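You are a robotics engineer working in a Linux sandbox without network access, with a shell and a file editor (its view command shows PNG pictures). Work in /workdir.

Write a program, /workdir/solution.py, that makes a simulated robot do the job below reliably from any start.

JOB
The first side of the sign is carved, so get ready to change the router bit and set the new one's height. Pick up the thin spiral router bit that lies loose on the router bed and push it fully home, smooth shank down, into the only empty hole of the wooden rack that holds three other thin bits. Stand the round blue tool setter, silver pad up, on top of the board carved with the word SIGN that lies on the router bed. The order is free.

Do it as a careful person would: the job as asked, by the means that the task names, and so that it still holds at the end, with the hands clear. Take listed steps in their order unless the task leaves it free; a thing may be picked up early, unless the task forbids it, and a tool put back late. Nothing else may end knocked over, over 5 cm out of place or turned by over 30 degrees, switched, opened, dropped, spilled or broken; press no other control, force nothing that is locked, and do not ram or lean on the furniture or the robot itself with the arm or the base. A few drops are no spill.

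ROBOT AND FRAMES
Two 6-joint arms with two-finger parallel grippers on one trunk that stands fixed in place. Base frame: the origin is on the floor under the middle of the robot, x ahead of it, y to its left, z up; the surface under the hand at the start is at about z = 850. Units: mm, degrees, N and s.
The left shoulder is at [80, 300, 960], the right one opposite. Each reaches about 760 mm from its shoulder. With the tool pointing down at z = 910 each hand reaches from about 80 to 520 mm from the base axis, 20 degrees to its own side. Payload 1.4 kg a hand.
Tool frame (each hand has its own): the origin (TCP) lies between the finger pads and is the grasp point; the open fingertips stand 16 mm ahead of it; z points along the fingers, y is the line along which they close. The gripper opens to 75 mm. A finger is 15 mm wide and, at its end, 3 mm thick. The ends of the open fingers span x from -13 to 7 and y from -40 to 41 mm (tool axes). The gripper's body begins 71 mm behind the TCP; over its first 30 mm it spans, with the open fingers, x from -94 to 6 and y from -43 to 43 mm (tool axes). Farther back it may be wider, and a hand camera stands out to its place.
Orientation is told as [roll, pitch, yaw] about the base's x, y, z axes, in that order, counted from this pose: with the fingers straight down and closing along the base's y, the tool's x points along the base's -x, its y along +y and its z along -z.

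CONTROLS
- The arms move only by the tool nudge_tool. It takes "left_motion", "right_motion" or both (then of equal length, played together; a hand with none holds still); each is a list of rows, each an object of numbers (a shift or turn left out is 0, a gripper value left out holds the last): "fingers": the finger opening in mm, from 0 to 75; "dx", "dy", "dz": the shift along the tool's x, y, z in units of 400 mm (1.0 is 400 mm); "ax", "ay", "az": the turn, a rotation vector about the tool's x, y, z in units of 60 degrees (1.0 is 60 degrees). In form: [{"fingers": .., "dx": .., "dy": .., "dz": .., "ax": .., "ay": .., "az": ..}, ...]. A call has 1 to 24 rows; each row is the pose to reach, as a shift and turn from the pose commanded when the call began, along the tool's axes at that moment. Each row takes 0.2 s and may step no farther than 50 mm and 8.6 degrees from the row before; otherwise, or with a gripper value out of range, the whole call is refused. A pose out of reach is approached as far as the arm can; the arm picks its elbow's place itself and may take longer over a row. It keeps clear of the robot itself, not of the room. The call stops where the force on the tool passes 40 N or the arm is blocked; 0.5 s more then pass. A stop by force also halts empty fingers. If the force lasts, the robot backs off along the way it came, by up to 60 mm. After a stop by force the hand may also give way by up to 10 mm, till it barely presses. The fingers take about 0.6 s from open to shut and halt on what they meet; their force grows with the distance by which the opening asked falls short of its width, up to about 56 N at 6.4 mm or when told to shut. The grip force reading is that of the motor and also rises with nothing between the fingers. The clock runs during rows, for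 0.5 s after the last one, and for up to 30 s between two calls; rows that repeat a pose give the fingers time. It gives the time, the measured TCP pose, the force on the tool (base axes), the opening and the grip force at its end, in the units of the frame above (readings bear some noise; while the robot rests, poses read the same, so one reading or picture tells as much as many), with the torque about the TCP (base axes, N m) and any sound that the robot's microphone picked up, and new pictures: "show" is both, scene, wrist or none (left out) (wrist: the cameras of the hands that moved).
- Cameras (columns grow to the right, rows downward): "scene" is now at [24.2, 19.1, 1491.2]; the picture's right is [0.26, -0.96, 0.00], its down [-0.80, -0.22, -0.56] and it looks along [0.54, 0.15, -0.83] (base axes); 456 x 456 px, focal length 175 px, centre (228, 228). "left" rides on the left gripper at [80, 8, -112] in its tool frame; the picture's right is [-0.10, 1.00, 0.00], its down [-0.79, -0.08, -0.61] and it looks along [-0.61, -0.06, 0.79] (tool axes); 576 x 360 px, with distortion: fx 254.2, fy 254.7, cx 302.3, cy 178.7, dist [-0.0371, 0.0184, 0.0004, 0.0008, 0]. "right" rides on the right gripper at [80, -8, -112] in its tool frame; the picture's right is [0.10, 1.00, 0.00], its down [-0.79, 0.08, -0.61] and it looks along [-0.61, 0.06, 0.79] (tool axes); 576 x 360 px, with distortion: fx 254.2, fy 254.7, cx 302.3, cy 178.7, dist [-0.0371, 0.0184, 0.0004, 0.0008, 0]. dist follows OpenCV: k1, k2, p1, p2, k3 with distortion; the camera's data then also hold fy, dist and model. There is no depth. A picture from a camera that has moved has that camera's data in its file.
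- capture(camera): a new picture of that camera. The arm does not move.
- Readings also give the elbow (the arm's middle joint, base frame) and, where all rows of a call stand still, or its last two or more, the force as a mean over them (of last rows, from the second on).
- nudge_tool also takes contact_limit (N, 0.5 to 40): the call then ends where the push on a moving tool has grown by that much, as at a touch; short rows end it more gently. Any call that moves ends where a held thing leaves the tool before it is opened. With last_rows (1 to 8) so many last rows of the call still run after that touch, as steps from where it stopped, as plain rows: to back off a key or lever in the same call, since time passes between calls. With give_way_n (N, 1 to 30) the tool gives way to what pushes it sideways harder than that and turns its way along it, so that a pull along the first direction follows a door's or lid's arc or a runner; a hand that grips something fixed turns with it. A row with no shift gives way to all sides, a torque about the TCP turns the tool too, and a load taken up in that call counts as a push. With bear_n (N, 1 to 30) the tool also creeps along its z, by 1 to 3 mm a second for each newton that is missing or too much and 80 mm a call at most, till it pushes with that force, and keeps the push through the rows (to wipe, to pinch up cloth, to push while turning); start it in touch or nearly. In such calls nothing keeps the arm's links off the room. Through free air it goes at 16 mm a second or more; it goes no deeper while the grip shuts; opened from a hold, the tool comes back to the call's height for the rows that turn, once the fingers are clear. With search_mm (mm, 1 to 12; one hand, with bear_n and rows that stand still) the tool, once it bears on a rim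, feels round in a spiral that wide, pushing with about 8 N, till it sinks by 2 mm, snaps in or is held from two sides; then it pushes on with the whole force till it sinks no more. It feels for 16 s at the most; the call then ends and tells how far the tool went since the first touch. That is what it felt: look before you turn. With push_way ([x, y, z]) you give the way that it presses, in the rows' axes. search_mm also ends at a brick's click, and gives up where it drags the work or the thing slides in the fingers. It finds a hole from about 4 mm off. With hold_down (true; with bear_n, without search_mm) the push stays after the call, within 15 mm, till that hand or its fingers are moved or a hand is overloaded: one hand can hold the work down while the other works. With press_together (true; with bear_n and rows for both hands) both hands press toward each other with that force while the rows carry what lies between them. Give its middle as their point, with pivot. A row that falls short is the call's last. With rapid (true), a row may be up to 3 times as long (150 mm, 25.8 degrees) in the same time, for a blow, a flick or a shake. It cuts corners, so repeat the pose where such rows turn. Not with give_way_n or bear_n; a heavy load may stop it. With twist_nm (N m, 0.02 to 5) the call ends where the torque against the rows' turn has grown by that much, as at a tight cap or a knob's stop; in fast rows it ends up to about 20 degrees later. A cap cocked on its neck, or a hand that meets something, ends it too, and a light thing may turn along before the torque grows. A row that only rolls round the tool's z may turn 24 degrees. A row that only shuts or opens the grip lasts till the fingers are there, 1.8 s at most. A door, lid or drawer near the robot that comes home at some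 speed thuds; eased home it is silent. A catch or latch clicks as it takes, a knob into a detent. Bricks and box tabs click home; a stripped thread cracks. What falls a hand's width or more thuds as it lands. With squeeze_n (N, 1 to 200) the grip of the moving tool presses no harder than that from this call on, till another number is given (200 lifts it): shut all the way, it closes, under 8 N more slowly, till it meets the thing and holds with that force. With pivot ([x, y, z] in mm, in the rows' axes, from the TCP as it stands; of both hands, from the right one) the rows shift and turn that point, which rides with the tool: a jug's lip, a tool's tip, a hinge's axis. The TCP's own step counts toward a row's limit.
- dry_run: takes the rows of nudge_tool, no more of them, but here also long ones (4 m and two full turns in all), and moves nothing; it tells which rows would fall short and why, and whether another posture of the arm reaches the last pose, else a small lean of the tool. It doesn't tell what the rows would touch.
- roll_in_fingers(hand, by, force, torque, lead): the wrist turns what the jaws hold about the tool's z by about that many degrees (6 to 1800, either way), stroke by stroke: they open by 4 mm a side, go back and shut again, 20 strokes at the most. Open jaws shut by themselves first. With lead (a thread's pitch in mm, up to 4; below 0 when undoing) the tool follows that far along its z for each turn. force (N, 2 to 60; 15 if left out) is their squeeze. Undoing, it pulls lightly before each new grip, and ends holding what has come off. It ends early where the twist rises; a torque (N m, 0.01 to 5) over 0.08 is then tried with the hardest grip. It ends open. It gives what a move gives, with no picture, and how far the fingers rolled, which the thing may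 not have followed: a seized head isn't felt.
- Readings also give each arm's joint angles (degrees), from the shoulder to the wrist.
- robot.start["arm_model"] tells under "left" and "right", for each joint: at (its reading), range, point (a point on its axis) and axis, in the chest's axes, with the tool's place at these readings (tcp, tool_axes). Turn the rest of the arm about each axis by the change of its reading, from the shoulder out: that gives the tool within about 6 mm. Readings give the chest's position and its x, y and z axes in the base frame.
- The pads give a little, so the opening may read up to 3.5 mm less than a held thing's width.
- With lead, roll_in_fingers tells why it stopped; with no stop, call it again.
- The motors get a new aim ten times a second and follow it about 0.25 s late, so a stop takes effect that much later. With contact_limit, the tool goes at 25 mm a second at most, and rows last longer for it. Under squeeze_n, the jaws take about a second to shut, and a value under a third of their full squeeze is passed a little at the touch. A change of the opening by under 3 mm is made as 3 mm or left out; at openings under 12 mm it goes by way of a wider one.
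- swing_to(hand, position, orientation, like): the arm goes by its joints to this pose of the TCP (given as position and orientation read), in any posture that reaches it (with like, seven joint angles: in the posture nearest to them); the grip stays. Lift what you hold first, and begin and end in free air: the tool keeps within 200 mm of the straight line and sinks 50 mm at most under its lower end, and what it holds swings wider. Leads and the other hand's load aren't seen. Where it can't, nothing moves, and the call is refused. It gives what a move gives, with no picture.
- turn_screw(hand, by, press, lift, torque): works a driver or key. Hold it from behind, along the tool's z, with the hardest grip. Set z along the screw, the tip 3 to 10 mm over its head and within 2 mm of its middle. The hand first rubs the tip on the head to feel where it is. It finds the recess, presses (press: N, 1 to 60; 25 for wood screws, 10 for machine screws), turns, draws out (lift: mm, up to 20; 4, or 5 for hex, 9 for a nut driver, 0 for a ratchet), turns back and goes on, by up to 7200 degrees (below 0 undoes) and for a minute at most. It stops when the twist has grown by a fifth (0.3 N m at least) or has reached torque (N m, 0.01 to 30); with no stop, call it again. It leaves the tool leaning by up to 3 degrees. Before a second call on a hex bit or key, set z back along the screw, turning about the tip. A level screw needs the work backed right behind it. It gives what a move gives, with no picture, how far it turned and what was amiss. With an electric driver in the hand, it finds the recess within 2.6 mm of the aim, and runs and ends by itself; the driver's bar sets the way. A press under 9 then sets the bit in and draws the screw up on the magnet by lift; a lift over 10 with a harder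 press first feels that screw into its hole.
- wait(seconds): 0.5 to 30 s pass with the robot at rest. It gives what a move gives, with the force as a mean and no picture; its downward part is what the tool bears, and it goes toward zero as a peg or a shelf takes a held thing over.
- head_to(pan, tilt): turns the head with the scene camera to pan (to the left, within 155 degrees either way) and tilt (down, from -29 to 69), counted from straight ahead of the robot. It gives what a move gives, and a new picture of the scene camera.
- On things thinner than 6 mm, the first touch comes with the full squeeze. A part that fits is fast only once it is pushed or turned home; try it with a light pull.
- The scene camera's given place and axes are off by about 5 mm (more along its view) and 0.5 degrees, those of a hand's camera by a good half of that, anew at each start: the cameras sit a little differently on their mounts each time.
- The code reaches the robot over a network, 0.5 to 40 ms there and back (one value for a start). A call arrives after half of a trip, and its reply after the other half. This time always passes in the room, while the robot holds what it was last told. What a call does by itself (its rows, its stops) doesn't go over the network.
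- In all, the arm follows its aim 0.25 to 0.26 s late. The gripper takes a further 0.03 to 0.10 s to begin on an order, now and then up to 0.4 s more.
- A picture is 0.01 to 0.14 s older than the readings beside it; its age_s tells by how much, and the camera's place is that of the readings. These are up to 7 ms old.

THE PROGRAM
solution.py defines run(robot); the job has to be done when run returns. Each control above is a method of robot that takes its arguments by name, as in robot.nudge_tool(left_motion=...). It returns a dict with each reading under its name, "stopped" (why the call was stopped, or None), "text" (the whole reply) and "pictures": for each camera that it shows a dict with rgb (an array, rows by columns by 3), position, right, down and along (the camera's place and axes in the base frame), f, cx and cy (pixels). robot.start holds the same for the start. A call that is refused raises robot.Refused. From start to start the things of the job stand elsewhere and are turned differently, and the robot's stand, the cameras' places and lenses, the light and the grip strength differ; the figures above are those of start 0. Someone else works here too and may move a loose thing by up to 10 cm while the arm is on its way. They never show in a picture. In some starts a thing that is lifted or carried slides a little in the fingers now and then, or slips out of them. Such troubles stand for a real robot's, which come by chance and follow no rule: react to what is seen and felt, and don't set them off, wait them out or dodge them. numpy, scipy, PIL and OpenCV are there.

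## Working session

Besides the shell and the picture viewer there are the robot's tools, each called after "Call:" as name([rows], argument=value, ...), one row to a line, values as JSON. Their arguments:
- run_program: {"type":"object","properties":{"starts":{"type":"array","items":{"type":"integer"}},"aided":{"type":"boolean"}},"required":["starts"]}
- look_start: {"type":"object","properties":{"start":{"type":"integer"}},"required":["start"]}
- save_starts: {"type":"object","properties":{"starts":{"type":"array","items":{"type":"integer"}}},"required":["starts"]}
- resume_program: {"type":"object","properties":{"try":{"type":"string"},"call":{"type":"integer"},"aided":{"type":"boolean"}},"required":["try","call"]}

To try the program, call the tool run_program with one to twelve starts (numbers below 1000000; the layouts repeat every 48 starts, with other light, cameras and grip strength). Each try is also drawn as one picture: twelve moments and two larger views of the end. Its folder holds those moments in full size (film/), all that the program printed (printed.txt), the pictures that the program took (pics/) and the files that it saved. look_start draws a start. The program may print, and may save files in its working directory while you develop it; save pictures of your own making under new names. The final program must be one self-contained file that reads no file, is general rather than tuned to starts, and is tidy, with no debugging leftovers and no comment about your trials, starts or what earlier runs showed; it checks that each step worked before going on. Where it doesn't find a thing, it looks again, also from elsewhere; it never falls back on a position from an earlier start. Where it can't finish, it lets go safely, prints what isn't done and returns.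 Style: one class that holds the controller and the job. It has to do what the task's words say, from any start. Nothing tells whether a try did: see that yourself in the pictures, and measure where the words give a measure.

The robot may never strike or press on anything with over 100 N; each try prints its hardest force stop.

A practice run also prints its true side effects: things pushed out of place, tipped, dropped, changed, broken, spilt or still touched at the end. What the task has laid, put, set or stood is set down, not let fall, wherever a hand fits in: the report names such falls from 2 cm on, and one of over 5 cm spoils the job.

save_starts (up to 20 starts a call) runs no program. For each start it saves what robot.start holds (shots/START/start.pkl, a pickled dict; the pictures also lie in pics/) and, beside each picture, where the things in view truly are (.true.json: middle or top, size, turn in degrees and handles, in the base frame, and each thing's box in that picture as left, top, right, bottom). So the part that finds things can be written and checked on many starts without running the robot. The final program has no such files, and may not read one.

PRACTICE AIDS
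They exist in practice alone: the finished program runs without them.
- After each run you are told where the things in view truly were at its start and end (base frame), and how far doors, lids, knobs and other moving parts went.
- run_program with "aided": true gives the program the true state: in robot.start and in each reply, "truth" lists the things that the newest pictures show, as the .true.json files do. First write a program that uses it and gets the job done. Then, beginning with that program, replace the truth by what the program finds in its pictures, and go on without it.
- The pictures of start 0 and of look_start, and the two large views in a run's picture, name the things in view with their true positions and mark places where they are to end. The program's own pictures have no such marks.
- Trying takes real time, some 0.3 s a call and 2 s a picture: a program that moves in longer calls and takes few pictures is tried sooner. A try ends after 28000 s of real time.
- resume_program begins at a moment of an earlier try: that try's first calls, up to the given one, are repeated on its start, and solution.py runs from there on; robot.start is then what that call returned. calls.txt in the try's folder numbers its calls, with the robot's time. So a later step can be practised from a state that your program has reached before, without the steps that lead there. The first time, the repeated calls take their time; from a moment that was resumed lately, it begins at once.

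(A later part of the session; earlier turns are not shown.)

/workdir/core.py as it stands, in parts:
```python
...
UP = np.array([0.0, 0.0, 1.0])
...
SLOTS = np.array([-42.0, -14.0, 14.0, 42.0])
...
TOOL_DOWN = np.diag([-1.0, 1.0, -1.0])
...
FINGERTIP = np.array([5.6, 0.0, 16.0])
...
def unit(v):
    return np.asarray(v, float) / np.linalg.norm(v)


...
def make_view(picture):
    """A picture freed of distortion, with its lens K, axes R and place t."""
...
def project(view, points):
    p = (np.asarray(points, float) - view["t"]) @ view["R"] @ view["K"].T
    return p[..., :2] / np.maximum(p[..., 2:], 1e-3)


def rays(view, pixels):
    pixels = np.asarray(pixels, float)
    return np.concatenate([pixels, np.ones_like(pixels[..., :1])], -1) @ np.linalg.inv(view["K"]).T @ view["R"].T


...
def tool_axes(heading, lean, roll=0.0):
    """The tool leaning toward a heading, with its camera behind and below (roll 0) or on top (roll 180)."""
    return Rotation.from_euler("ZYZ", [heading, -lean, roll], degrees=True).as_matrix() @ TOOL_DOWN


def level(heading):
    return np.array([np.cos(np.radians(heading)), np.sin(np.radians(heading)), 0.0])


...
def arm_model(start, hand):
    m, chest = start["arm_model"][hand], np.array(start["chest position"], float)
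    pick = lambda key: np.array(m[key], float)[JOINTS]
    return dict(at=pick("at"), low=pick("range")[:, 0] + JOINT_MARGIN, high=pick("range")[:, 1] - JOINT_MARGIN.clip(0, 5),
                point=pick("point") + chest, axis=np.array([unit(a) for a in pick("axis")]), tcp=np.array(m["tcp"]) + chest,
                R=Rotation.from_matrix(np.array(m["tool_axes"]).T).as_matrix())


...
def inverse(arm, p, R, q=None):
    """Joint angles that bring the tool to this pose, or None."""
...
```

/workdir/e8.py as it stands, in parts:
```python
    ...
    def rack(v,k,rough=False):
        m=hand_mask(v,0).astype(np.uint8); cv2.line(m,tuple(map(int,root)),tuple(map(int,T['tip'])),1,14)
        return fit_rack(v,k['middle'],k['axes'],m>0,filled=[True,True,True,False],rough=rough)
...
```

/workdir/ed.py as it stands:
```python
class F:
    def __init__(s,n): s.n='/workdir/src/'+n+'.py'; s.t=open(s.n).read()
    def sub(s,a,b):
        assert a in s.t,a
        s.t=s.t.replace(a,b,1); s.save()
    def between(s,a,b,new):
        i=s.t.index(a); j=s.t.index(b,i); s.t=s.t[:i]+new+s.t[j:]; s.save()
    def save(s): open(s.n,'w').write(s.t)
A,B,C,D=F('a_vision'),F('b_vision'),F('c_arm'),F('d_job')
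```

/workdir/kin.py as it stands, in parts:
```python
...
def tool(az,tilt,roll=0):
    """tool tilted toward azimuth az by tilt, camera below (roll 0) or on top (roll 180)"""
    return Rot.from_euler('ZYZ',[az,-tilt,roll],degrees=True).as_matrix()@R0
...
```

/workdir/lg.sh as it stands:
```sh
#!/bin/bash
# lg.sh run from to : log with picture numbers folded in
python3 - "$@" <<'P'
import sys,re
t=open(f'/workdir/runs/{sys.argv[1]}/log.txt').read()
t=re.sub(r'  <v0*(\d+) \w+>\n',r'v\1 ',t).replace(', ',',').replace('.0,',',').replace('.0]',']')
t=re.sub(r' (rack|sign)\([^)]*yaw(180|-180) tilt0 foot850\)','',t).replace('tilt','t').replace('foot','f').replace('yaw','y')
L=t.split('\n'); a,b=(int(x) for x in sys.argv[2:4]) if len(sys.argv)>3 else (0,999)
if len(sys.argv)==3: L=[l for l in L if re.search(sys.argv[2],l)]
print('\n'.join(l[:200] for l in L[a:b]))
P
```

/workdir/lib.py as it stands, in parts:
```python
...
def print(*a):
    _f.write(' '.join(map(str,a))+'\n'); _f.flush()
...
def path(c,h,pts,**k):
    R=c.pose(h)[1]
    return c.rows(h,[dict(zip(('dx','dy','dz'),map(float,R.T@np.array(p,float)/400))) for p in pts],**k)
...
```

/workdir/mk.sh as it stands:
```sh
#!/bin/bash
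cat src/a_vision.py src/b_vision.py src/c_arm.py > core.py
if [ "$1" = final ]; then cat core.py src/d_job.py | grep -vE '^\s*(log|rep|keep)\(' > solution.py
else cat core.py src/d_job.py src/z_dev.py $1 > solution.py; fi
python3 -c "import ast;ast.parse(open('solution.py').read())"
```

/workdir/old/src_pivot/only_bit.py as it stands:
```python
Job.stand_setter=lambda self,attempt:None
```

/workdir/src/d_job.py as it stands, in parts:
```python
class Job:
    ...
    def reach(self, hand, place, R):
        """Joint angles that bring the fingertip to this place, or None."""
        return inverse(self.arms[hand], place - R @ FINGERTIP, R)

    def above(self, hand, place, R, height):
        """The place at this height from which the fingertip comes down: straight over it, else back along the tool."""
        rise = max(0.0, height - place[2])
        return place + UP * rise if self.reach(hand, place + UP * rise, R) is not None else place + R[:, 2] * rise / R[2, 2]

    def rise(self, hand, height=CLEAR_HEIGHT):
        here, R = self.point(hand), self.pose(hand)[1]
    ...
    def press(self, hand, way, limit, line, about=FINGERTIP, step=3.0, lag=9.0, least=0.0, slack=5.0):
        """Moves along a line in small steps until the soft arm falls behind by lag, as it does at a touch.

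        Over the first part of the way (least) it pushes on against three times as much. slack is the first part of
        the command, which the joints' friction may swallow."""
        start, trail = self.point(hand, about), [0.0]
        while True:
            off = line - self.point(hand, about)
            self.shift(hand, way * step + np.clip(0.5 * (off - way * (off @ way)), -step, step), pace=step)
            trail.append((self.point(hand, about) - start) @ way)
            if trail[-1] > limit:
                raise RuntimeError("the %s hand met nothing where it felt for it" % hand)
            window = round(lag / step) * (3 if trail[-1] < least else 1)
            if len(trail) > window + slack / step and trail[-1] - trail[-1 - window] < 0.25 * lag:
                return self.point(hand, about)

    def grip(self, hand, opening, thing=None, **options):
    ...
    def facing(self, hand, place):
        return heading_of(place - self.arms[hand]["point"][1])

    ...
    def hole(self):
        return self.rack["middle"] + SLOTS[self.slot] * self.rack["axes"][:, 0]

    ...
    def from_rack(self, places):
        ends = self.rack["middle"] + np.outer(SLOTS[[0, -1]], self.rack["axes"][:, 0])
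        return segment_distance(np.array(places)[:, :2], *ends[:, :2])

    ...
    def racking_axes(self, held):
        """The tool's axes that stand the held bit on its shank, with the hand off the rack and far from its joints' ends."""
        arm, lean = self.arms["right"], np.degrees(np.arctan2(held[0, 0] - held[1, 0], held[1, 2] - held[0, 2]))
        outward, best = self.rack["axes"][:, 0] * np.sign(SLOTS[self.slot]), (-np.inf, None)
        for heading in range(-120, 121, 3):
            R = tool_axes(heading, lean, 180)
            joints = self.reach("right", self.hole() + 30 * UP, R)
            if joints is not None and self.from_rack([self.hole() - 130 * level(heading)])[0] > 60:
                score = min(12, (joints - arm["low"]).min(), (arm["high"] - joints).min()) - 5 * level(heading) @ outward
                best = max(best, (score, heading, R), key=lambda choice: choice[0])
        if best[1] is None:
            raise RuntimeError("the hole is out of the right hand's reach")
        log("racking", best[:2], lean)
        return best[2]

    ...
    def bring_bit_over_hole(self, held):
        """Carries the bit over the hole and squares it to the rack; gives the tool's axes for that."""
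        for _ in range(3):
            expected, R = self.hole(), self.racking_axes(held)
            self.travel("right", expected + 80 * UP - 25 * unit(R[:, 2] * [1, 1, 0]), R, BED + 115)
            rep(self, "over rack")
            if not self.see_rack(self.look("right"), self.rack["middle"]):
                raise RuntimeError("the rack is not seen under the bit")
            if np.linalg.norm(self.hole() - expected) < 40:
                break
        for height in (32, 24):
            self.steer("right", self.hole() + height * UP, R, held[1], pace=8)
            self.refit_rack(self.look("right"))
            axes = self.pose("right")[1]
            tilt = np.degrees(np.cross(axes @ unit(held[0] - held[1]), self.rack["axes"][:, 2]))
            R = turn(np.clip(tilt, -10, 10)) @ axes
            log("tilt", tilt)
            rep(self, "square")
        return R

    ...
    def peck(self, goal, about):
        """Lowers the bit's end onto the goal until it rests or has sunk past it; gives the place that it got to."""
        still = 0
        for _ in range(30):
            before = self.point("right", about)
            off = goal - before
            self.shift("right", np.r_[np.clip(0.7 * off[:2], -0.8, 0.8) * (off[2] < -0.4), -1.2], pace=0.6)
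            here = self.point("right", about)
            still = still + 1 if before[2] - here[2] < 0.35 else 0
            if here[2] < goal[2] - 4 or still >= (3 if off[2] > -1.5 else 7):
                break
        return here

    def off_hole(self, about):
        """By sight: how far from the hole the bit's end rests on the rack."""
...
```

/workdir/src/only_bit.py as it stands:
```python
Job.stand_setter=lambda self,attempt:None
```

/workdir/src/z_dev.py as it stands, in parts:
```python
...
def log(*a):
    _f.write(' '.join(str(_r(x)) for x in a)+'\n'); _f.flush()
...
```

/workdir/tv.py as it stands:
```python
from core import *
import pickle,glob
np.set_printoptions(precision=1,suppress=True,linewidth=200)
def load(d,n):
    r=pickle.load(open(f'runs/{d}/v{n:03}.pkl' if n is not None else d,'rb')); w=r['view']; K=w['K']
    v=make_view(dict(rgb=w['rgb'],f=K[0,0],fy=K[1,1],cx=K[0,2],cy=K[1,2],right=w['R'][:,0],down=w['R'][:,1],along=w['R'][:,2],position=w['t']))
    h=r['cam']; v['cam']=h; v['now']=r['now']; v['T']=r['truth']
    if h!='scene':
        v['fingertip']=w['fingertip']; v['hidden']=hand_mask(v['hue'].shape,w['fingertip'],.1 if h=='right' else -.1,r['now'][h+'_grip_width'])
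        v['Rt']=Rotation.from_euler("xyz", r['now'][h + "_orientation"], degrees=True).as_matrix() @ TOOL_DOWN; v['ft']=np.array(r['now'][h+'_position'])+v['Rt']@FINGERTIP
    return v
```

```bash
cd /workdir && for s in 3 34 5 22; do echo == $s; ./lg.sh 026_start$s 'lying|pinched|racking|over rack|squa|top|peck|landed|TROU|trou|depth|home|rele|height|laid|s\]    ft' | cut -c1-150 | head -26; done
```

```text
== 3
lying [[5.46,-0.18,-7.5],[-21.62,0.21,18.65]]
 [62s] pinched ft [420.4,-185.5,843.1] [0,-40.8,-0.1] w 1.4  bit(426,-183,852 y88 t89 f849)
v7 racking [16.947,-81] 45.998
TROUBLE a place is out of the right hand's reach
 [67s] trouble ft [411.2,-186.5,970] [0,-39.8,-0.1] w 1.4  bit(416,-183,978 y89 t90 f975)
 [97s] laid ft [326.5,-223.1,875.4] [-0.1,-38.1,17.6] w 15.8  bit(338,-217,851 y107 t90 f849)
lying [[5.31,0.42,-7.1],[-22.31,0.21,18.48]]
 [145s] pinched ft [338.6,-220.4,842.6] [-0.5,-40.2,17.5] w 1.4  bit(343,-216,852 y108 t90 f849)
v14 racking [16.946,-81] 47.206
TROUBLE a place is out of the right hand's reach
 [150s] trouble ft [329.2,-222.1,970.7] [-0.2,-39.4,17.5] w 1.4  bit(332,-218,979 y108 t90 f977)
 [182s] laid ft [325.7,-222.6,875.6] [0.4,-38.1,17.1] w 15.8  bit(336,-217,851 y107 t90 f849)
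TROUBLE the right arm stopped: stopped in row 1 (right hand): the force on the tool passed its limit at 40 N (the readings are from after the stop); t
 [230s] trouble ft [333.6,-220.8,843.1] [-0.5,-39.3,17.2] w 7.4  bit(340,-216,851 y106 t90 f849)
== 34
TROUBLE the fingers didn't get astride the bit
 [47s] trouble ft [613.7,-126.3,879.9] [0.2,-38.3,0.6] w 25.9  bit(619,-130,852 y90 t90 f850)
lying [[4.98,-1.82,-6.06],[-24.69,-2.91,17.8]]
 [74s] pinched ft [614.7,-123.3,856.6] [0,-39.8,1.3] w 1.5  bit(620,-128,852 y92 t90 f850)
v10 racking [14.169,-60] 51.201
TROUBLE a place is out of the right hand's reach
 [79s] trouble ft [613.1,-123.8,991.8] [1.2,-42.4,0.5] w 1.5  bit(619,-128,987 y93 t87 f984)
 [103s] laid ft [534.1,-220,888.7] [0.1,-37.9,10.2] w 15.9  bit(539,-220,851 y101 t90 f849)
lying [[5.87,1.31,-7.06],[-23.15,0.14,17.46]]
 [152s] pinched ft [537.8,-221,854.5] [-0.9,-40.6,12] w 1.5  bit(542,-224,851 y100 t90 f849)
v16 racking [13.838,-57] 49.8
 [162s] over rack ft [612.7,-209.3,947.9] [3,49.5,125.4] w 1.5  bit(614,-215,937 y-169 t176 f918)
 [164s] square ft [629,-217.6,949.3] [-0.9,50.1,122.6] w 1.5  bit(630,-221,937 y-169 t178 f918)
 [165s] square ft [628.2,-220.2,935.7] [-3.5,51.6,120.7] w 1.5  bit(630,-223,922 y-169 t179 f903)
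top [628.2,-213,890.5] seen [627.3,-221.1,885.3]
 [184s] top ft [627.3,-214.5,919.5] [-4.8,51.5,119.4] w 1.5  bit(630,-219,908 y-169 t178 f889)
peck 0 off [3.1,4.2,0.16] aim [0,-0,0] z 890.496
   landed [-1.94,-1.29,-6.27]
 [197s]    ft [623.3,-219.6,913.2] [-1.5,51.1,122.2] w 1.5  bit(625,-223,901 y-168 t178 f882)
depth 18.745 [6.7,3.7,1.9]
 [210s] home ft [623.6,-219.6,900.7] [-5.2,52.4,119.3] w 1.5  bit(626,-224,889 y-168 t178 f870)
 [213s] released ft [619.4,-221.3,900.8] [-1.9,51.7,121.9] w 20.4  bit(621,-225,889 y-168 t180 f870)
height 33.0
TROUBLE the bit is not seen fully home in the rack
 [220s] trouble ft [597.5,-251.4,962.2] [0.6,-29.8,-11] w 20.4  bit(621,-225,889 y-168 t180 f870)
== 5
lying [[5.49,-0.86,-7.25],[-22.37,-1.05,18.45]]
 [64s] pinched ft [566.6,-181.3,850.7] [0.2,-40.5,0.4] w 1.4  bit(571,-182,852 y89 t90 f849)
v6 racking [16.7,-69] 47.307
TROUBLE a place is out of the right hand's reach
 [68s] trouble ft [561.8,-181.5,970.4] [-0.4,-40,1] w 1.4  bit(566,-183,970 y89 t90 f968)
 [96s] laid ft [475,-220.8,883.5] [0.2,-38.2,11.6] w 15.8  bit(481,-220,851 y101 t90 f849)
TROUBLE a place is out of the right hand's reach
 [110s] trouble ft [496.9,-214.8,912.9] [0,-5.9,11.7] w 0.0  bit(481,-220,851 y101 t90 f849)
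TROUBLE a place is out of the right hand's reach
 [120s] trouble ft [497.8,-214.8,912.8] [0.2,-6.1,11.6] w 0.0  bit(481,-220,851 y101 t90 f849)
== 22
lying [[3.9,0.56,-5.7],[-24.12,0.4,19.71]]
 [38s] pinched ft [415.8,-231.2,852] [-0.5,-40.2,1.5] w 1.5  bit(423,-232,852 y89 t89 f849)
v5 racking [16.999,-87] 47.806
TROUBLE a place is out of the right hand's reach
 [43s] trouble ft [409.5,-231.2,970.3] [-0.3,-39.8,1.8] w 1.5  bit(415,-232,970 y90 t90 f967)
 [69s] laid ft [332.6,-219.5,887.5] [0.6,-38.1,18] w 15.8  bit(343,-217,851 y107 t90 f849)
TROUBLE the fingers didn't get astride the bit
 [94s] trouble ft [335.8,-218.8,852] [-0.1,-38.9,19] w 26.0  bit(403,-171,851 y95 t90 f849)
lying [[5.86,-0.21,-7.07],[-23.05,-0.58,17.44]]
 [123s] pinched ft [400,-170.7,852.2] [-0.2,-40.3,6.8] w 1.5  bit(407,-171,852 y96 t90 f849)
v14 racking [16.999,-87] 49.704
TROUBLE a place is out of the right hand's reach
 [127s] trouble ft [393.2,-173.8,968] [-0.2,-40,6.8] w 1.3  bit(399,-174,967 y96 t91 f964)
 [153s] laid ft [333.2,-219.9,888.4] [0.3,-38,17.6] w 15.8  bit(342,-218,851 y106 t90 f849)
```

```bash
cd /workdir && cat > t26.py <<'P'
from core import *
import pickle
ims=[];res=[]
for s in range(48):
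    st=pickle.load(open(f'shots/{s}/start.pkl','rb'))
    for hand in ('right','left'):
        v=make_view(st['pictures'][hand])
        R=Rotation.from_euler("xyz", st[hand+"_orientation"], degrees=True).as_matrix() @ TOOL_DOWN; p=np.array(st[hand+'_position'])
        w=st[hand+'_grip_width']; px=[];sc=[]
        for sg in (-1,1):
            g=project(v,p+R@(FINGERTIP+[0,sg*w/2,0]))
            vv,u=np.mgrid[-8:22,-16:17]
            u=u*sg
            wedge=ndtr((u+ (0.0)*vv)/0.9)*ndtr((4+0.42*vv-u)/0.9)*ndtr(vv/0.9)
            u0,v0=np.round(g).astype(int)-[16+16,8+16]
            light=v['rgb'][v0:v0+62,u0:u0+65,0]
            m=cv2.matchTemplate(np.ascontiguousarray(light),-wedge.astype(np.float32),cv2.TM_CCOEFF_NORMED)
            _,score,_,at=cv2.minMaxLoc(cv2.resize(m,None,fx=5,fy=5,interpolation=cv2.INTER_CUBIC))
            q=(np.array(at)-2)/5+[u0+16,v0+8]; px.append(q); sc.append(score)
            if s<4 and hand=='right':
                im=cv2.resize(v['rgb'][v0:v0+62,u0:u0+65,::-1],None,fx=4,fy=4,interpolation=cv2.INTER_CUBIC); cv2.circle(im,tuple(((q-[u0,v0])*4+2).astype(int)),2,(0,0,255),-1); ims.append(im)
        a,b=[unit(rays(v,q)) for q in px]
        rng=w/2/np.tan(np.arccos(a@b)/2)
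        res.append((s,hand,rng,min(sc)))
for hand in ('right','left'):
    print(hand,' '.join(f'{s}:{r:.0f}' for s,h,r,c in res if h==hand and c>0.85))
    x=np.array([r for s,h,r,c in res if h==hand and c>0.85]); print(x.mean(),x.std())
cv2.imwrite('v/a.png',np.vstack([np.hstack(ims[:4]),np.hstack(ims[4:])]).clip(0,255)*1.4)
P
python3 t26.py
```

```text
right 
nan nan
left 
nan nan/workdir/t26.py:27: RuntimeWarning: Mean of empty slice.
  x=np.array([r for s,h,r,c in res if h==hand and c>0.85]); print(x.mean(),x.std())
numpy/_core/_methods.py:144: RuntimeWarning: invalid value encountered in scalar divide
  ret = ret.dtype.type(ret / rcount)
numpy/_core/_methods.py:222: RuntimeWarning: Degrees of freedom <= 0 for slice
  ret = _var(a, axis=axis, dtype=dtype, out=out, ddof=ddof,
numpy/_core/_methods.py:180: RuntimeWarning: invalid value encountered in divide
  arrmean = um.true_divide(arrmean, div, out=arrmean,
numpy/_core/_methods.py:214: RuntimeWarning: invalid value encountered in scalar divide
  ret = ret.dtype.type(ret / rcount)
[ WARN:0@0.758] global loadsave.cpp:1063 imwrite_ Unsupported depth image for selected encoder is fallbacked to CV_8U.
```

View /workdir/v/a.png

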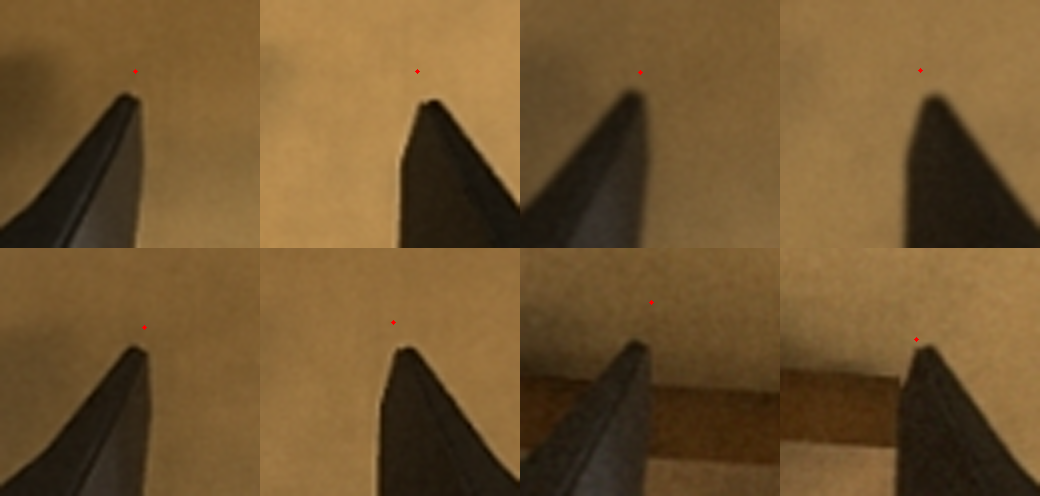

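```bash
cd /workdir && python3 - <<'P'
t=open('t26.py').read()
t=t.replace("vv,u=np.mgrid[-8:22,-16:17]","vv,u=np.mgrid[-8:13,-16:17]").replace("wedge=ndtr((u+ (0.0)*vv)/0.9)*ndtr((4+0.42*vv-u)/0.9)*ndtr(vv/0.9)","wedge=ndtr((u+2.2+0.22*vv)/0.9)*ndtr((2.2+0.78*vv-u)/0.9)*ndtr(vv/0.9)").replace("rng=w/2/","rng=(w+3)/2/")
t=t.replace("res.append((s,hand,rng,min(sc)))","res.append((s,hand,np.linalg.norm(p+R@FINGERTIP-v['t'])-rng,min(sc)))")
open('t26.py','w').write(t)
P
python3 t26.py 2>/dev/null
```

```text
right 0:6 1:5 2:-3 4:2 6:-2 8:2 9:-3 10:0 11:8 12:-1 13:7 14:-4 15:1 16:-7 18:0 19:6 20:-4 21:4 23:2 24:-5 25:5 26:6 27:-1 28:1 29:2 30:-0 31:-3 32:4 33:-0 35:-3 36:-1 37:2 38:-3 40:-1 41:-0 42:-2 44:1 45:2 46:-3 47:5
0.5691006393164393 3.553301399634963
left 0:3 1:3 2:-3 3:-0 5:-2 7:8 8:0 12:1 13:-4 14:3 15:8 17:3 19:-5 20:-2 21:2 23:1 24:2 25:-4 26:6 28:-1 29:-2 32:1 33:-1 34:-0 35:3 36:1 38:-2 41:2 43:6 44:-4
0.7587977947245756 3.3567639156292217
```

```bash
cd /workdir && cat > up.py <<'P'
from ed import *
D.sub('''            if len(trail) > window + slack / step and trail[-1] - trail[-1 - window] < 0.25 * lag:
''','''            if len(trail) > window + slack / step and trail[-1] - trail[-1 - window] < 0.25 * lag:
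                log("   press", step, np.round(np.diff(trail), 1))
''')
D.sub('''    def above(self, hand, place, R, height):
        """The place at this height from which the fingertip comes down: straight over it, else back along the tool."""
        rise = max(0.0, height - place[2])
        return place + UP * rise if self.reach(hand, place + UP * rise, R) is not None else place + R[:, 2] * rise / R[2, 2]
''','''    def above(self, hand, place, R, height):
        """The place at this height from which the fingertip comes down: straight over it, else as steeply as it can."""
        rise, inward = max(0.0, height - place[2]), -level(self.facing(hand, place))
        places = [place + rise * (UP + slope * inward) for slope in (0.0, 0.25, 0.5, 1.0)]
        return next((over for over in places if self.reach(hand, over, R) is not None), places[-1])
''')
D.between('''        outward, best = self.rack["axes"]''','''        if best[1] is None:''','''        outward, best = self.rack["axes"][:, 0] * np.sign(SLOTS[self.slot]), (-np.inf, None)
        for heading in range(-120, 121, 3):
            R = tool_axes(heading, lean, 180)
            if self.from_rack([self.hole() - 130 * level(heading)])[0] > 60:
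                spare = min(self.spare("right", self.hole() + z * UP, R) for z in (0, 70))
                best = max(best, (min(12, spare) - 5 * level(heading) @ outward, heading, R), key=lambda choice: choice[0])
''')
D.sub('''    def above(self, hand''','''    def spare(self, hand, place, R):
        """How far the joints are from their ends with the fingertip at this place."""
        arm, joints = self.arms[hand], self.reach(hand, place, R)
        return -np.inf if joints is None else min((joints - arm["low"]).min(), (arm["high"] - joints).min())

    def above(self, hand''')
D.sub('''arm, lean = self.arms["right"], np.degrees(np.arctan2(held[0, 0]''','''lean = np.degrees(np.arctan2(held[0, 0]''')
D.sub('expected + 80 * UP - 25 * unit(R[:, 2] * [1, 1, 0])','expected + 75 * UP - 25 * level(self.facing("right", expected))')
D.sub('''        still = 0
''','''        still, zs = 0, []
''')
D.sub('''            still = still + 1 if''','''            zs.append(round(before[2] - here[2], 1))
            still = still + 1 if''')
D.sub('''                break
        return here
''','''                break
        log("   steps", zs)
        return here
''')
P
python3 up.py && ./mk.sh src/only_bit.py && cat > t27.py <<'P'
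from core import *
import pickle,time
s=pickle.load(open('shots/3/start.pkl','rb'))
arm=arm_model(s,'right')
np.set_printoptions(precision=0,suppress=True,linewidth=200)
for x,y in [(430,-228),(430,-328),(480,-278),(580,-278),(630,-228),(630,-328)]:
    print(x,y)
    for h in range(-96,-50,5):
        R=tool_axes(h,47,180); o=[]
        for z in (870,940,965):
            q=inverse(arm,np.array([x,y,z])-R@FINGERTIP,R)
            o.append('-' if q is None else (q if z==870 else round(min((q-arm['low']).min(),(arm['high']-q).min()))))
        if any(type(a)!=str for a in o): print('   ',h,*o)
P
python3 t27.py
```

```text
430 -228
    -86 [ 34.  53.  73.  82. 129. -50.] - -
    -81 [ 35.  49.  80.  76. 131. -55.] - -
    -76 [ 35.  46.  86.  70. 133. -60.] 2 -
    -71 [ 36.  42.  93.  63. 134. -66.] 8 3
    -66 [ 37.  38.  99.  56. 136. -72.] 14 9
    -61 [ 37.  34. 105.  49. 136. -78.] 21 16
    -56 [ 37.  30. 111.  42. 137. -85.] 28 23
    -51 [ 37.  27. 117.  34. 137. -92.] 21 21
430 -328
    -96 [ 20.  48.  82.  75. 131. -55.] - -
    -91 [ 20.  44.  88.  69. 133. -60.] 3 -
    -86 [ 21.  41.  95.  62. 134. -66.] 9 4
    -81 [ 22.  37. 101.  55. 136. -72.] 15 10
    -76 [ 22.  33. 107.  48. 136. -78.] 22 17
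    -71 [ 22.  29. 113.  41. 137. -85.] 28 23
    -66 [ 22.  26. 119.  33. 137. -92.] 21 21
    -61 [  22.   22.  125.   26.  137. -100.] 13 13
    -56 [  22.   19.  131.   18.  136. -108.] 5 5
480 -278
    -86 [ 25.  56.  67.  78. 133. -61.] - -
    -81 [ 25.  51.  76.  70. 135. -67.] 1 -
    -76 [ 26.  47.  83.  62. 136. -73.] 9 4
    -71 [ 26.  42.  91.  54. 137. -79.] 17 12
    -66 [ 26.  38.  98.  46. 137. -86.] 24 19
    -61 [ 26.  34. 105.  38. 137. -94.] 19 19
    -56 [  26.   31.  111.   30.  136. -101.] 12 12
    -51 [  26.   27.  117.   22.  135. -109.] 4 4
580 -278
    -76 [ 21.  72.  34.  82. 137. -80.] - -
    -71 [ 21.  63.  52.  67. 137. -87.] 2 -
    -66 [ 21.  56.  65.  56. 137. -94.] 15 10
    -61 [  21.   51.   75.   46.  136. -102.] 11 11
    -56 [  21.   47.   83.   36.  135. -109.] 4 4
630 -228
    -61 [ 24.  76.  26.  73. 137. -97.] - -
    -56 [  24.   65.   49.   56.  136. -105.] 8 1
    -51 [  23.   58.   62.   44.  135. -112.] 1 1
630 -328
    -71 [ 14.  73.  31.  70. 137. -97.] - -
    -66 [  14.   63.   51.   55.  136. -105.] 8 7
    -61 [  14.   57.   64.   43.  135. -112.] 1 1
```

```bash
cd /workdir && cat > up.py <<'P'
from ed import *
D.sub('min(12, spare) - 5 * level(heading) @ outward','spare - 10 * np.sign(level(heading) @ outward)')
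P
python3 up.py && ./mk.sh src/only_bit.py
```

```text
(no output)
```

Call:
run_program(starts=[3,34,5], aided=true)

```text
start 3: the program ran to its end; ended at 204 s after 194 calls; force stops 0; side effects: none; picture: runs/027_start3/film.png
truly, at the start (base frame, mm): spiral router bit middle [419.0, -180.0, 852.0], turned 90.0 degrees; front bit rack hole top [430.0, -278.0, 854.0], turned 180.0 degrees; tool setter middle [409.0, 127.0, 858.0], turned 33.0 degrees; carved sign middle [485.0, 397.0, 856.0], turned 77.0 degrees; engraving router bit middle [430.0, -306.0, 873.0], turned 180.0 degrees; bit rack middle [430.0, -320.0, 860.0], turned 180.0 degrees; ball-nose router bit middle [430.0, -334.0, 873.0], turned 180.0 degrees; tool setter pad middle [409.0, 127.0, 868.0], slid to -0.0 (shut 0.0, open 3.0); forward jog key middle [570.0, -453.0, 903.0], slid to -0.0 (shut 0.0, open 3.0); collet spanner middle [623.0, -348.0, 852.0], turned 0.0 degrees; locating pin middle [560.0, -125.0, 876.0], turned -90.0 degrees; hold-down clamp middle [611.0, 171.0, 860.0], turned 91.0 degrees; locating pin middle [590.0, -125.0, 876.0], turned -90.0 degrees; down jog key middle [566.0, -508.0, 903.0], slid to -0.0 (shut 0.0, open 3.0); right jog key middle [595.0, -480.0, 903.0], slid to -0.0 (shut 0.0, open 3.0); back jog key middle [620.0, -453.0, 903.0], slid to -0.0 (shut 0.0, open 3.0)
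truly, at the end (base frame, mm): front bit rack hole top [431.0, -278.0, 854.0], turned 180.0 degrees; tool setter middle [409.0, 127.0, 858.0], turned 33.0 degrees; carved sign middle [485.0, 397.0, 856.0], turned 77.0 degrees; fine router bit middle [431.0, -362.0, 873.0], turned 180.0 degrees; ball-nose router bit middle [431.0, -334.0, 873.0], turned 180.0 degrees; bit rack middle [431.0, -320.0, 860.0], turned 180.0 degrees; engraving router bit middle [431.0, -306.0, 873.0], turned 180.0 degrees; down jog key middle [566.0, -508.0, 903.0], slid to -0.0 (shut 0.0, open 3.0); forward jog key middle [570.0, -453.0, 903.0], slid to -0.0 (shut 0.0, open 3.0); program dial middle [585.0, -565.0, 909.0], turned to 180.0 degrees (shut 0.0, open 180.0); right jog key middle [595.0, -480.0, 903.0], slid to -0.0 (shut 0.0, open 3.0); left jog key middle [595.0, -426.0, 903.0], slid to -0.0 (shut 0.0, open 3.0); tool setter pad middle [409.0, 127.0, 868.0], slid to -0.0 (shut 0.0, open 3.0); back jog key middle [620.0, -453.0, 903.0], slid to -0.0 (shut 0.0, open 3.0); power switch middle [585.0, -655.0, 909.0], turned to 0.0 degrees (shut 0.0, open 90.0); up jog key middle [622.0, -508.0, 903.0], slid to -0.0 (shut 0.0, open 3.0)
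truly, parts that move: tool setter pad slides from 0 (shut) to 3 (open) mm: -0 at the start, -0 to -0 on the way, -0 at the end; forward jog key slides from 0 (shut) to 3 (open) mm: -0 at the start, -0 to -0 on the way, -0 at the end; down jog key slides from 0 (shut) to 3 (open) mm: -0 at the start, -0 to -0 on the way, -0 at the end; right jog key slides from 0 (shut) to 3 (open) mm: -0 at the start, -0 to -0 on the way, -0 at the end; back jog key slides from 0 (shut) to 3 (open) mm: -0 at the start, -0 to -0 on the way, -0 at the end; program dial turns from 0 (shut) to 180 (open) degrees: 180 at the start, 180 to 180 on the way, 180 at the end; up jog key slides from 0 (shut) to 3 (open) mm: -0 at the start, -0 to -0 on the way, -0 at the end; power switch turns from 0 (shut) to 90 (open) degrees: 0 at the start, 0 to 0 on the way, 0 at the end

start 34: the program ran to its end; ended at 250 s after 235 calls; force stops 0; side effects: none; picture: runs/027_start34/film.png
truly, at the start (base frame, mm): spiral router bit middle [619.0, -130.0, 852.0], turned 90.0 degrees; front bit rack hole top [630.0, -228.0, 854.0], turned 180.0 degrees; tool setter middle [512.0, 120.0, 858.0], turned 145.0 degrees; carved sign middle [589.0, 368.0, 856.0], turned 57.0 degrees; tool setter pad middle [512.0, 120.0, 868.0], slid to -0.0 (shut 0.0, open 3.0); bit rack middle [630.0, -270.0, 860.0], turned 180.0 degrees; hold-down clamp middle [811.0, 221.0, 860.0], turned 91.0 degrees; collet spanner middle [823.0, -298.0, 852.0], turned 0.0 degrees; program dial middle [785.0, -515.0, 909.0], turned to 180.0 degrees (shut 0.0, open 180.0)
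truly, at the end (base frame, mm): spiral router bit middle [620.0, -223.0, 889.0], turned -128.0 degrees; front bit rack hole top [626.0, -227.0, 854.0], turned 175.0 degrees; tool setter middle [512.0, 120.0, 858.0], turned 145.0 degrees; carved sign middle [589.0, 368.0, 856.0], turned 57.0 degrees
truly, parts that move: tool setter pad slides from 0 (shut) to 3 (open) mm: -0 at the start, -0 to -0 on the way, -0 at the end; program dial turns from 0 (shut) to 180 (open) degrees: 180 at the start, 180 to 180 on the way, 180 at the end; power switch turns from 0 (shut) to 90 (open) degrees: 0 at the start, 0 to 0 on the way, 0 at the end; emergency stop button slides from 0 (shut) to 8 (open) mm: 0 at the start, 0 to 0 on the way, 0 at the end; forward jog key slides from 0 (shut) to 3 (open) mm: -0 at the start, -0 to -0 on the way, -0 at the end; left jog key slides from 0 (shut) to 3 (open) mm: -0 at the start, -0 to -0 on the way, -0 at the end; down jog key slides from 0 (shut) to 3 (open) mm: -0 at the start, -0 to -0 on the way, -0 at the end; right jog key slides from 0 (shut) to 3 (open) mm: -0 at the start, -0 to -0 on the way, -0 at the end
Not done: the spiral bit is not home in the rack (a place is out of the right hand's reach).

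start 5: the program ran to its end; ended at 164 s after 149 calls; force stops 0; side effects: none; picture: runs/027_start5/film.png
truly, at the start (base frame, mm): front bit rack hole top [580.0, -278.0, 854.0], turned 180.0 degrees; tool setter middle [585.0, 99.0, 858.0], turned 4.0 degrees; carved sign middle [622.0, 383.0, 856.0], turned 147.0 degrees; bit rack middle [580.0, -320.0, 860.0], turned 180.0 degrees; tool setter pad middle [585.0, 99.0, 868.0], slid to -0.0 (shut 0.0, open 3.0); collet spanner middle [773.0, -348.0, 852.0], turned 0.0 degrees; hold-down clamp middle [761.0, 171.0, 860.0], turned 91.0 degrees; pin block middle [755.0, -125.0, 860.0], turned -90.0 degrees; program dial middle [735.0, -565.0, 909.0], turned to 180.0 degrees (shut 0.0, open 180.0)
truly, at the end (base frame, mm): front bit rack hole top [581.0, -278.0, 854.0], turned 180.0 degrees; tool setter middle [585.0, 99.0, 858.0], turned 4.0 degrees; carved sign middle [622.0, 383.0, 856.0], turned 147.0 degrees; fine router bit middle [580.0, -362.0, 873.0], turned 180.0 degrees; ball-nose router bit middle [580.0, -334.0, 873.0], turned 180.0 degrees; bit rack middle [580.0, -320.0, 860.0], turned 180.0 degrees; engraving router bit middle [580.0, -306.0, 873.0], turned 180.0 degrees
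truly, parts that move: tool setter pad slides from 0 (shut) to 3 (open) mm: -0 at the start, -0 to -0 on the way, -0 at the end; program dial turns from 0 (shut) to 180 (open) degrees: 180 at the start, 180 to 180 on the way, 180 at the end; home key slides from 0 (shut) to 3 (open) mm: -0 at the start, -0 to -0 on the way, -0 at the end; pause key slides from 0 (shut) to 3 (open) mm: -0 at the start, -0 to -0 on the way, -0 at the end; power switch turns from 0 (shut) to 90 (open) degrees: 0 at the start, 0 to 0 on the way, 0 at the end; start key slides from 0 (shut) to 3 (open) mm: -0 at the start, -0 to -0 on the way, -0 at the end; emergency stop button slides from 0 (shut) to 8 (open) mm: 0 at the start, 0 to 0 on the way, 0 at the end; forward jog key slides from 0 (shut) to 3 (open) mm: -0 at the start, -0 to -0 on the way, -0 at the end
```

```bash
cd /workdir && for s in 3 34 5; do echo == $s; ./lg.sh 027_start$s 'lying|racking|squa|top|peck|landed|TROU|trou|depth|home|rele|height|laid|s\]    ft|press|steps' | cut -c1-170 | head -44; done
```

```text
== 3
   press 3.0 [2.9,2.6,3,3.1,2.6,3.2,3.3,3.5,2.2,2.5,3.5,1.9,2.1,0.1,0.2,0.2]
   press 3.0 [2.9,4.1,2.5,2.7,3.2,2.7,3.5,2.8,1.9,1.8,0.3,0.2,0.3]
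lying [[4.81,-0,-6.93],[-22.13,-0.22,19.35]]
v7 racking [37.62,-63] 45.709
 [73s] square ft [428.1,-284.2,929.6] [1.1,45.7,117.9] w 1.4  bit(422,-279,924 y-130 t176 f905)
 [74s] square ft [434.7,-282.3,923.1] [2.9,46.3,119.2] w 1.4  bit(429,-278,917 y-130 t177 f898)
   press 1.5 [1.1,0.5,2.3,1.4,1,1.3,0.4,2.2,1.4,1.1,0.4,1.5,1.9,1.8,0.6,2.2,1,1.7,0.6,0.2,0.2,-0.1]
top [434,-276,865.6] seen [432.7,-282.7,870.2]
 [96s] top ft [435,-275.8,895] [2.9,48.1,119.2] w 1.4  bit(429,-273,889 y-130 t179 f870)
peck 0 off [0.31,5.37,-0.1] aim [0,-0,0] z 865.621
   steps [1.4,0.3,1.8,1.3,0.1,0.1,0.1]
   landed [0.04,-0.86,-0.5]
 [111s]    ft [434.7,-282.5,894.5] [2.1,47.4,118.8] w 1.4  bit(429,-279,889 y-129 t178 f870)
peck 1 off [-0.05,-0.09,0] aim [-0.34,0.73,0] z 865.123
   steps [0.4,0.5,1.5,1.1,0.6,0.1,0,0.2]
   landed [1.15,-0.34,-0.32]
 [128s]    ft [435.3,-282.5,894.4] [0.8,46.8,117.6] w 1.4  bit(430,-278,889 y-129 t177 f870)
peck 2 off [0.58,1.02,-0.07] aim [0.34,-0.73,0] z 865.056
   steps [1.4,1.6,0.1,0.6,0.3,0.1,0]
   landed [-0.31,-0.92,-0.06]
 [144s]    ft [434.7,-285,894.4] [1.1,47.2,118] w 1.4  bit(429,-281,889 y-129 t177 f870)
peck 3 off [0.17,-1.82,0.09] aim [-0.43,0.68,0] z 865.06
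   steps [1,0.9,1.6,0.4,0.4,-0,0,-0.2]
   landed [0.91,-0.01,-0.08]
 [161s]    ft [434.8,-282.2,894.4] [0.9,47.8,117.7] w 1.4  bit(430,-280,889 y-129 t177 f870)
peck 4 off [0.17,-0.4,0.01] aim [-0.43,0.68,0] z 865.014
   steps [1.1,0.7,1.3,1.5,0,-0,0.4,0,-0.1,4.7]
   landed [1.42,-0.37,-4.62]
 [180s]    ft [435.9,-281.5,889.8] [1.6,47.5,118.1] w 1.4  bit(431,-278,884 y-129 t178 f865)
   press 2.0 [2.5,3,1.9,1.7,1.5,0.1,0,0.1,0.2,-0,-0]
depth 15.679 [0.2,0.1,6.2]
 [190s] home ft [437.1,-282.1,878.8] [0.3,48.8,117.5] w 1.4  bit(432,-278,874 y-128 t178 f855) rack(431,-320,860 y179 t0 f850)
 [193s] released ft [434.5,-282.8,879.5] [2.3,48.4,118.8] w 20.3  bit(432,-278,873 y-128 t180 f854)
height 25.0
== 34
   press 3.0 [-3.3,-0.4,-0.5,-0.8,5.8,3.4,0.7,4.2,0.2,0.5,0.3]
   press 3.0 [0.2,1.3,0.3,3.1,3.2,1,0.3,6.3,-0.1,1.7,2.3,2.6,4.8,0.1,0.1,0.2]
lying [[5.33,0.99,-6.44],[-24.09,-0,17.71]]
v6 racking [19.614,-57] 50.609
 [71s] square ft [630.1,-219.1,951] [-1.3,50.8,122.3] w 1.5  bit(631,-224,937 y-122 t177 f918)
 [72s] square ft [627.1,-220.5,928.7] [-1.6,51.4,122] w 1.5  bit(629,-226,914 y-122 t178 f895)
   press 1.5 [0.3,6,0.5,-0.4,5.1,2.9,0.1,-0,3,2,0.3,3.6,-0.5,0.1,2.2,1.2,5.2,0.5,0.2,-0,-0]
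top [627.3,-209.1,885.7] seen [626.7,-217.4,887]
 [93s] top ft [626.6,-210.8,915.6] [-5,51.6,119.4] w 1.5  bit(629,-215,902 y-123 t177 f883)
peck 0 off [1.48,9.48,0.11] aim [0,-0,0] z 885.741
   steps [0.1,0.7,0.5,2.1,1.3,1.5,1.8]
   landed [-0.61,-0.75,-4.28]
 [109s]    ft [625.1,-220.8,911.3] [-3,51.5,121] w 1.5  bit(627,-224,898 y-123 t178 f879)
   press 2.0 [1,1.1,0.1,1.8,2.4,2.3,0.1,0.1,0.2,0.1,0.1,-0,0.5]
depth 14.016 [-6,-4.5,1.9]
 [120s] home ft [624.9,-220.2,901.6] [-6.8,52.8,117.8] w 1.5  bit(628,-225,889 y-123 t177 f870)
 [124s] released ft [621.9,-221.4,904.8] [-3.8,52,120.3] w 20.4  bit(623,-224,889 y-123 t177 f870)
height None
TROUBLE the bit is not seen fully home in the rack
 [131s] trouble ft [597,-264.1,965] [0.2,-30.2,3.7] w 20.4  bit(624,-225,889 y-123 t179 f870)
   press 3.0 [-0.2,1.8,1.8,5.3,0.5,-0.4,6.2,2.2,1.3,0.2,0]
TROUBLE the fingers didn't get astride the bit
 [188s] trouble ft [670,-306.7,856.1] [-0.5,-40.1,10.5] w 14.1  bit(624,-224,889 y-124 t180 f870)
   press 3.0 [-0.7,-0.9,6.4,1.6,0.7,0.9,0.5]
TROUBLE a place is out of the right hand's reach
 [244s] trouble ft [663.5,-290.2,863.7] [-1.3,-39.8,37.5] w 14.1  bit(623,-224,889 y-125 t180 f870) rack(627,-270,860 y178 t0 f850)
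== 5
   press 3.0 [0.6,1.7,1.4,2.4,3.3,3.7,1.8,4.4,2.7,2.9,3,2,1.6,0.3,0.2]
   press 3.0 [0.2,-0.5,-0,4.9,2.9,0.9,3,2,4.5,1.9,3.6,4,1.5,1,0.1,0.1]
lying [[6.91,-0.69,-8.59],[-20.89,-1.46,17.13]]
v6 racking [25.074,-66] 47.22
 [73s] square ft [579.8,-273.4,929.9] [0.2,47.4,114.6] w 1.4  bit(578,-272,924 y-179 t176 f905)
 [74s] square ft [582,-280.9,918.1] [0.1,47.4,114.6] w 1.4  bit(580,-279,911 y-179 t177 f892)
   press 1.5 [0.5,2.3,1.6,-0.5,3.4,0.1,1.8,-0.1,3.6,0.4,1.6,0.6,1.2,1.4,2,0.4,2.1,1.6,-0.1,-0.1,0.2,0.1]
top [581.3,-270.3,868.1] seen [580.5,-278.3,870.3]
 [96s] top ft [581.1,-271.4,895.1] [-2.1,48.8,112.9] w 1.4  bit(580,-273,889 y-179 t177 f870)
peck 0 off [1.2,5.71,-0] aim [0,-0,0] z 868.079
   steps [0.7,1.2,0.5,0.2,0.5,0.9,0.1,0.1,0]
   landed [0.07,-0.13,0.51]
 [112s]    ft [580.4,-277.1,895.6] [-0.7,48.5,114.1] w 1.4  bit(579,-277,889 y-178 t177 f870)
peck 1 off [-0.41,1.76,0.03] aim [0,-0,0] z 868.589
   steps [0.1,-0.5,0.3,0.1,0.4,2.3,0.1,-0.1,0.8,0.1,0.8,1.1,1.5,0.2,-0.2,1,0.5,0.7]
   landed [0.75,1.12,-4.59]
 [138s]    ft [580.9,-278,890.7] [-2.8,48.6,112.5] w 1.4  bit(580,-278,885 y-178 t177 f865)
   press 2.0 [1.7,1.8,2.8,-0,2.9,1,0.5,0,0,0.1,-0.1,-0.6]
depth 14.659 [3.8,2.6,6.8]
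 [148s] home ft [581.5,-278,880.7] [-3.1,49.1,112.4] w 1.4  bit(580,-278,875 y-177 t177 f856)
 [151s] released ft [581.5,-277.3,881.9] [-3.8,49.1,111.5] w 20.3  bit(581,-277,873 y-177 t180 f854)
height 23.0
```

```bash
cd /workdir && cat > t28.py <<'P'
from core import *
from tv import load
import pickle,glob,os
def find_fingertips(view, tips):
    v, u = np.mgrid[-7:13, -15:16]
    found, scores = [], []
    for side, guess in zip((-1, 1), project(view, tips)):
        wedge = ndtr((2.2 + 0.22 * v + side * u) / 0.9) * ndtr((2.2 + 0.78 * v - side * u) / 0.9) * ndtr(v / 0.9)
        u0, v0 = np.round(guess).astype(int) - [15 + 16, 7 + 16]
        light = view["rgb"][v0:v0 + 52, u0:u0 + 63]
        best=(0,)
        for L in (light[...,0], light[...,0]-light[...,2]):
            match = cv2.matchTemplate(np.ascontiguousarray(L), -wedge.astype(np.float32), cv2.TM_CCOEFF_NORMED)
            _, score, _, at = cv2.minMaxLoc(cv2.resize(match, None, fx=5, fy=5, interpolation=cv2.INTER_CUBIC))
            best=max(best,(score,at))
        found.append((np.array(best[1]) - 2) / 5 + [u0 + 15, v0 + 7]); scores.append(best[0])
    sights = rays(view, found)
    depths = np.linalg.lstsq((sights * [[-1], [1]]).T, tips[1] - tips[0], rcond=None)[0]
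    return min(scores), depths @ sights / 2
runs={int(d.split('start')[1]):os.path.basename(d) for d in sorted(glob.glob('runs/02[5-7]*'))}
o=[]
for s in range(48):
    st=pickle.load(open(f'shots/{s}/start.pkl','rb')); hand='right'
    v=make_view(st['pictures'][hand])
    R=Rotation.from_euler("xyz", st[hand+"_orientation"], degrees=True).as_matrix() @ TOOL_DOWN; p=np.array(st[hand+'_position'])
    w=st[hand+'_grip_width']; ft=p+R@FINGERTIP
    sc,mid=find_fingertips(v,ft+np.outer([-1,1],R[:,1])*(w/2+1.5))
    o.append(f'{s}:{sc:.2f}/{np.linalg.norm(ft-v["t"])-np.linalg.norm(mid):.0f}')
    if s in runs:
        c=load(runs[s],5); print(s,sc,project(v,v['t']+mid)-c['fingertip'],np.linalg.norm(ft-v['t'])-np.linalg.norm(mid))
print(' '.join(o))
P
python3 t28.py
```

```text
0 0.9760112762451172 [-1.   1.6] 5.916578923524867
3 0.9001246690750122 [-0.2  1.6] 1.345596357780039
5 0.9637646675109863 [-0.3  1.2] 1.4002702999264898
22 0.9009383320808411 [-0.3  1.2] 0.43940183404910726
34 0.5121941566467285 [3.3 7.5] 17.474849347162063
0:0.98/6 1:0.97/6 2:0.98/-2 3:0.90/1 4:0.98/3 5:0.96/1 6:0.99/-2 7:0.90/-1 8:0.98/2 9:0.97/-3 10:0.97/0 11:0.98/9 12:0.97/-1 13:0.98/7 14:0.98/-4 15:0.97/1 16:0.98/-7 17:0.93/7 18:0.97/0 19:0.98/6 20:0.97/-4 21:0.98/4 22:0.90/0 23:0.97/2 24:0.96/-5 25:0.92/5 26:0.98/6 27:0.98/-1 28:0.96/1 29:0.97/2 30:0.98/-0 31:0.96/-2 32:0.98/4 33:0.96/-0 34:0.51/17 35:0.96/-3 36:0.97/-1 37:0.97/3 38:0.96/-3 39:0.88/1 40:0.98/-1 41:0.98/-0 42:0.99/-1 43:0.94/-1 44:0.98/1 45:0.98/2 46:0.97/-3 47:0.98/5
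```

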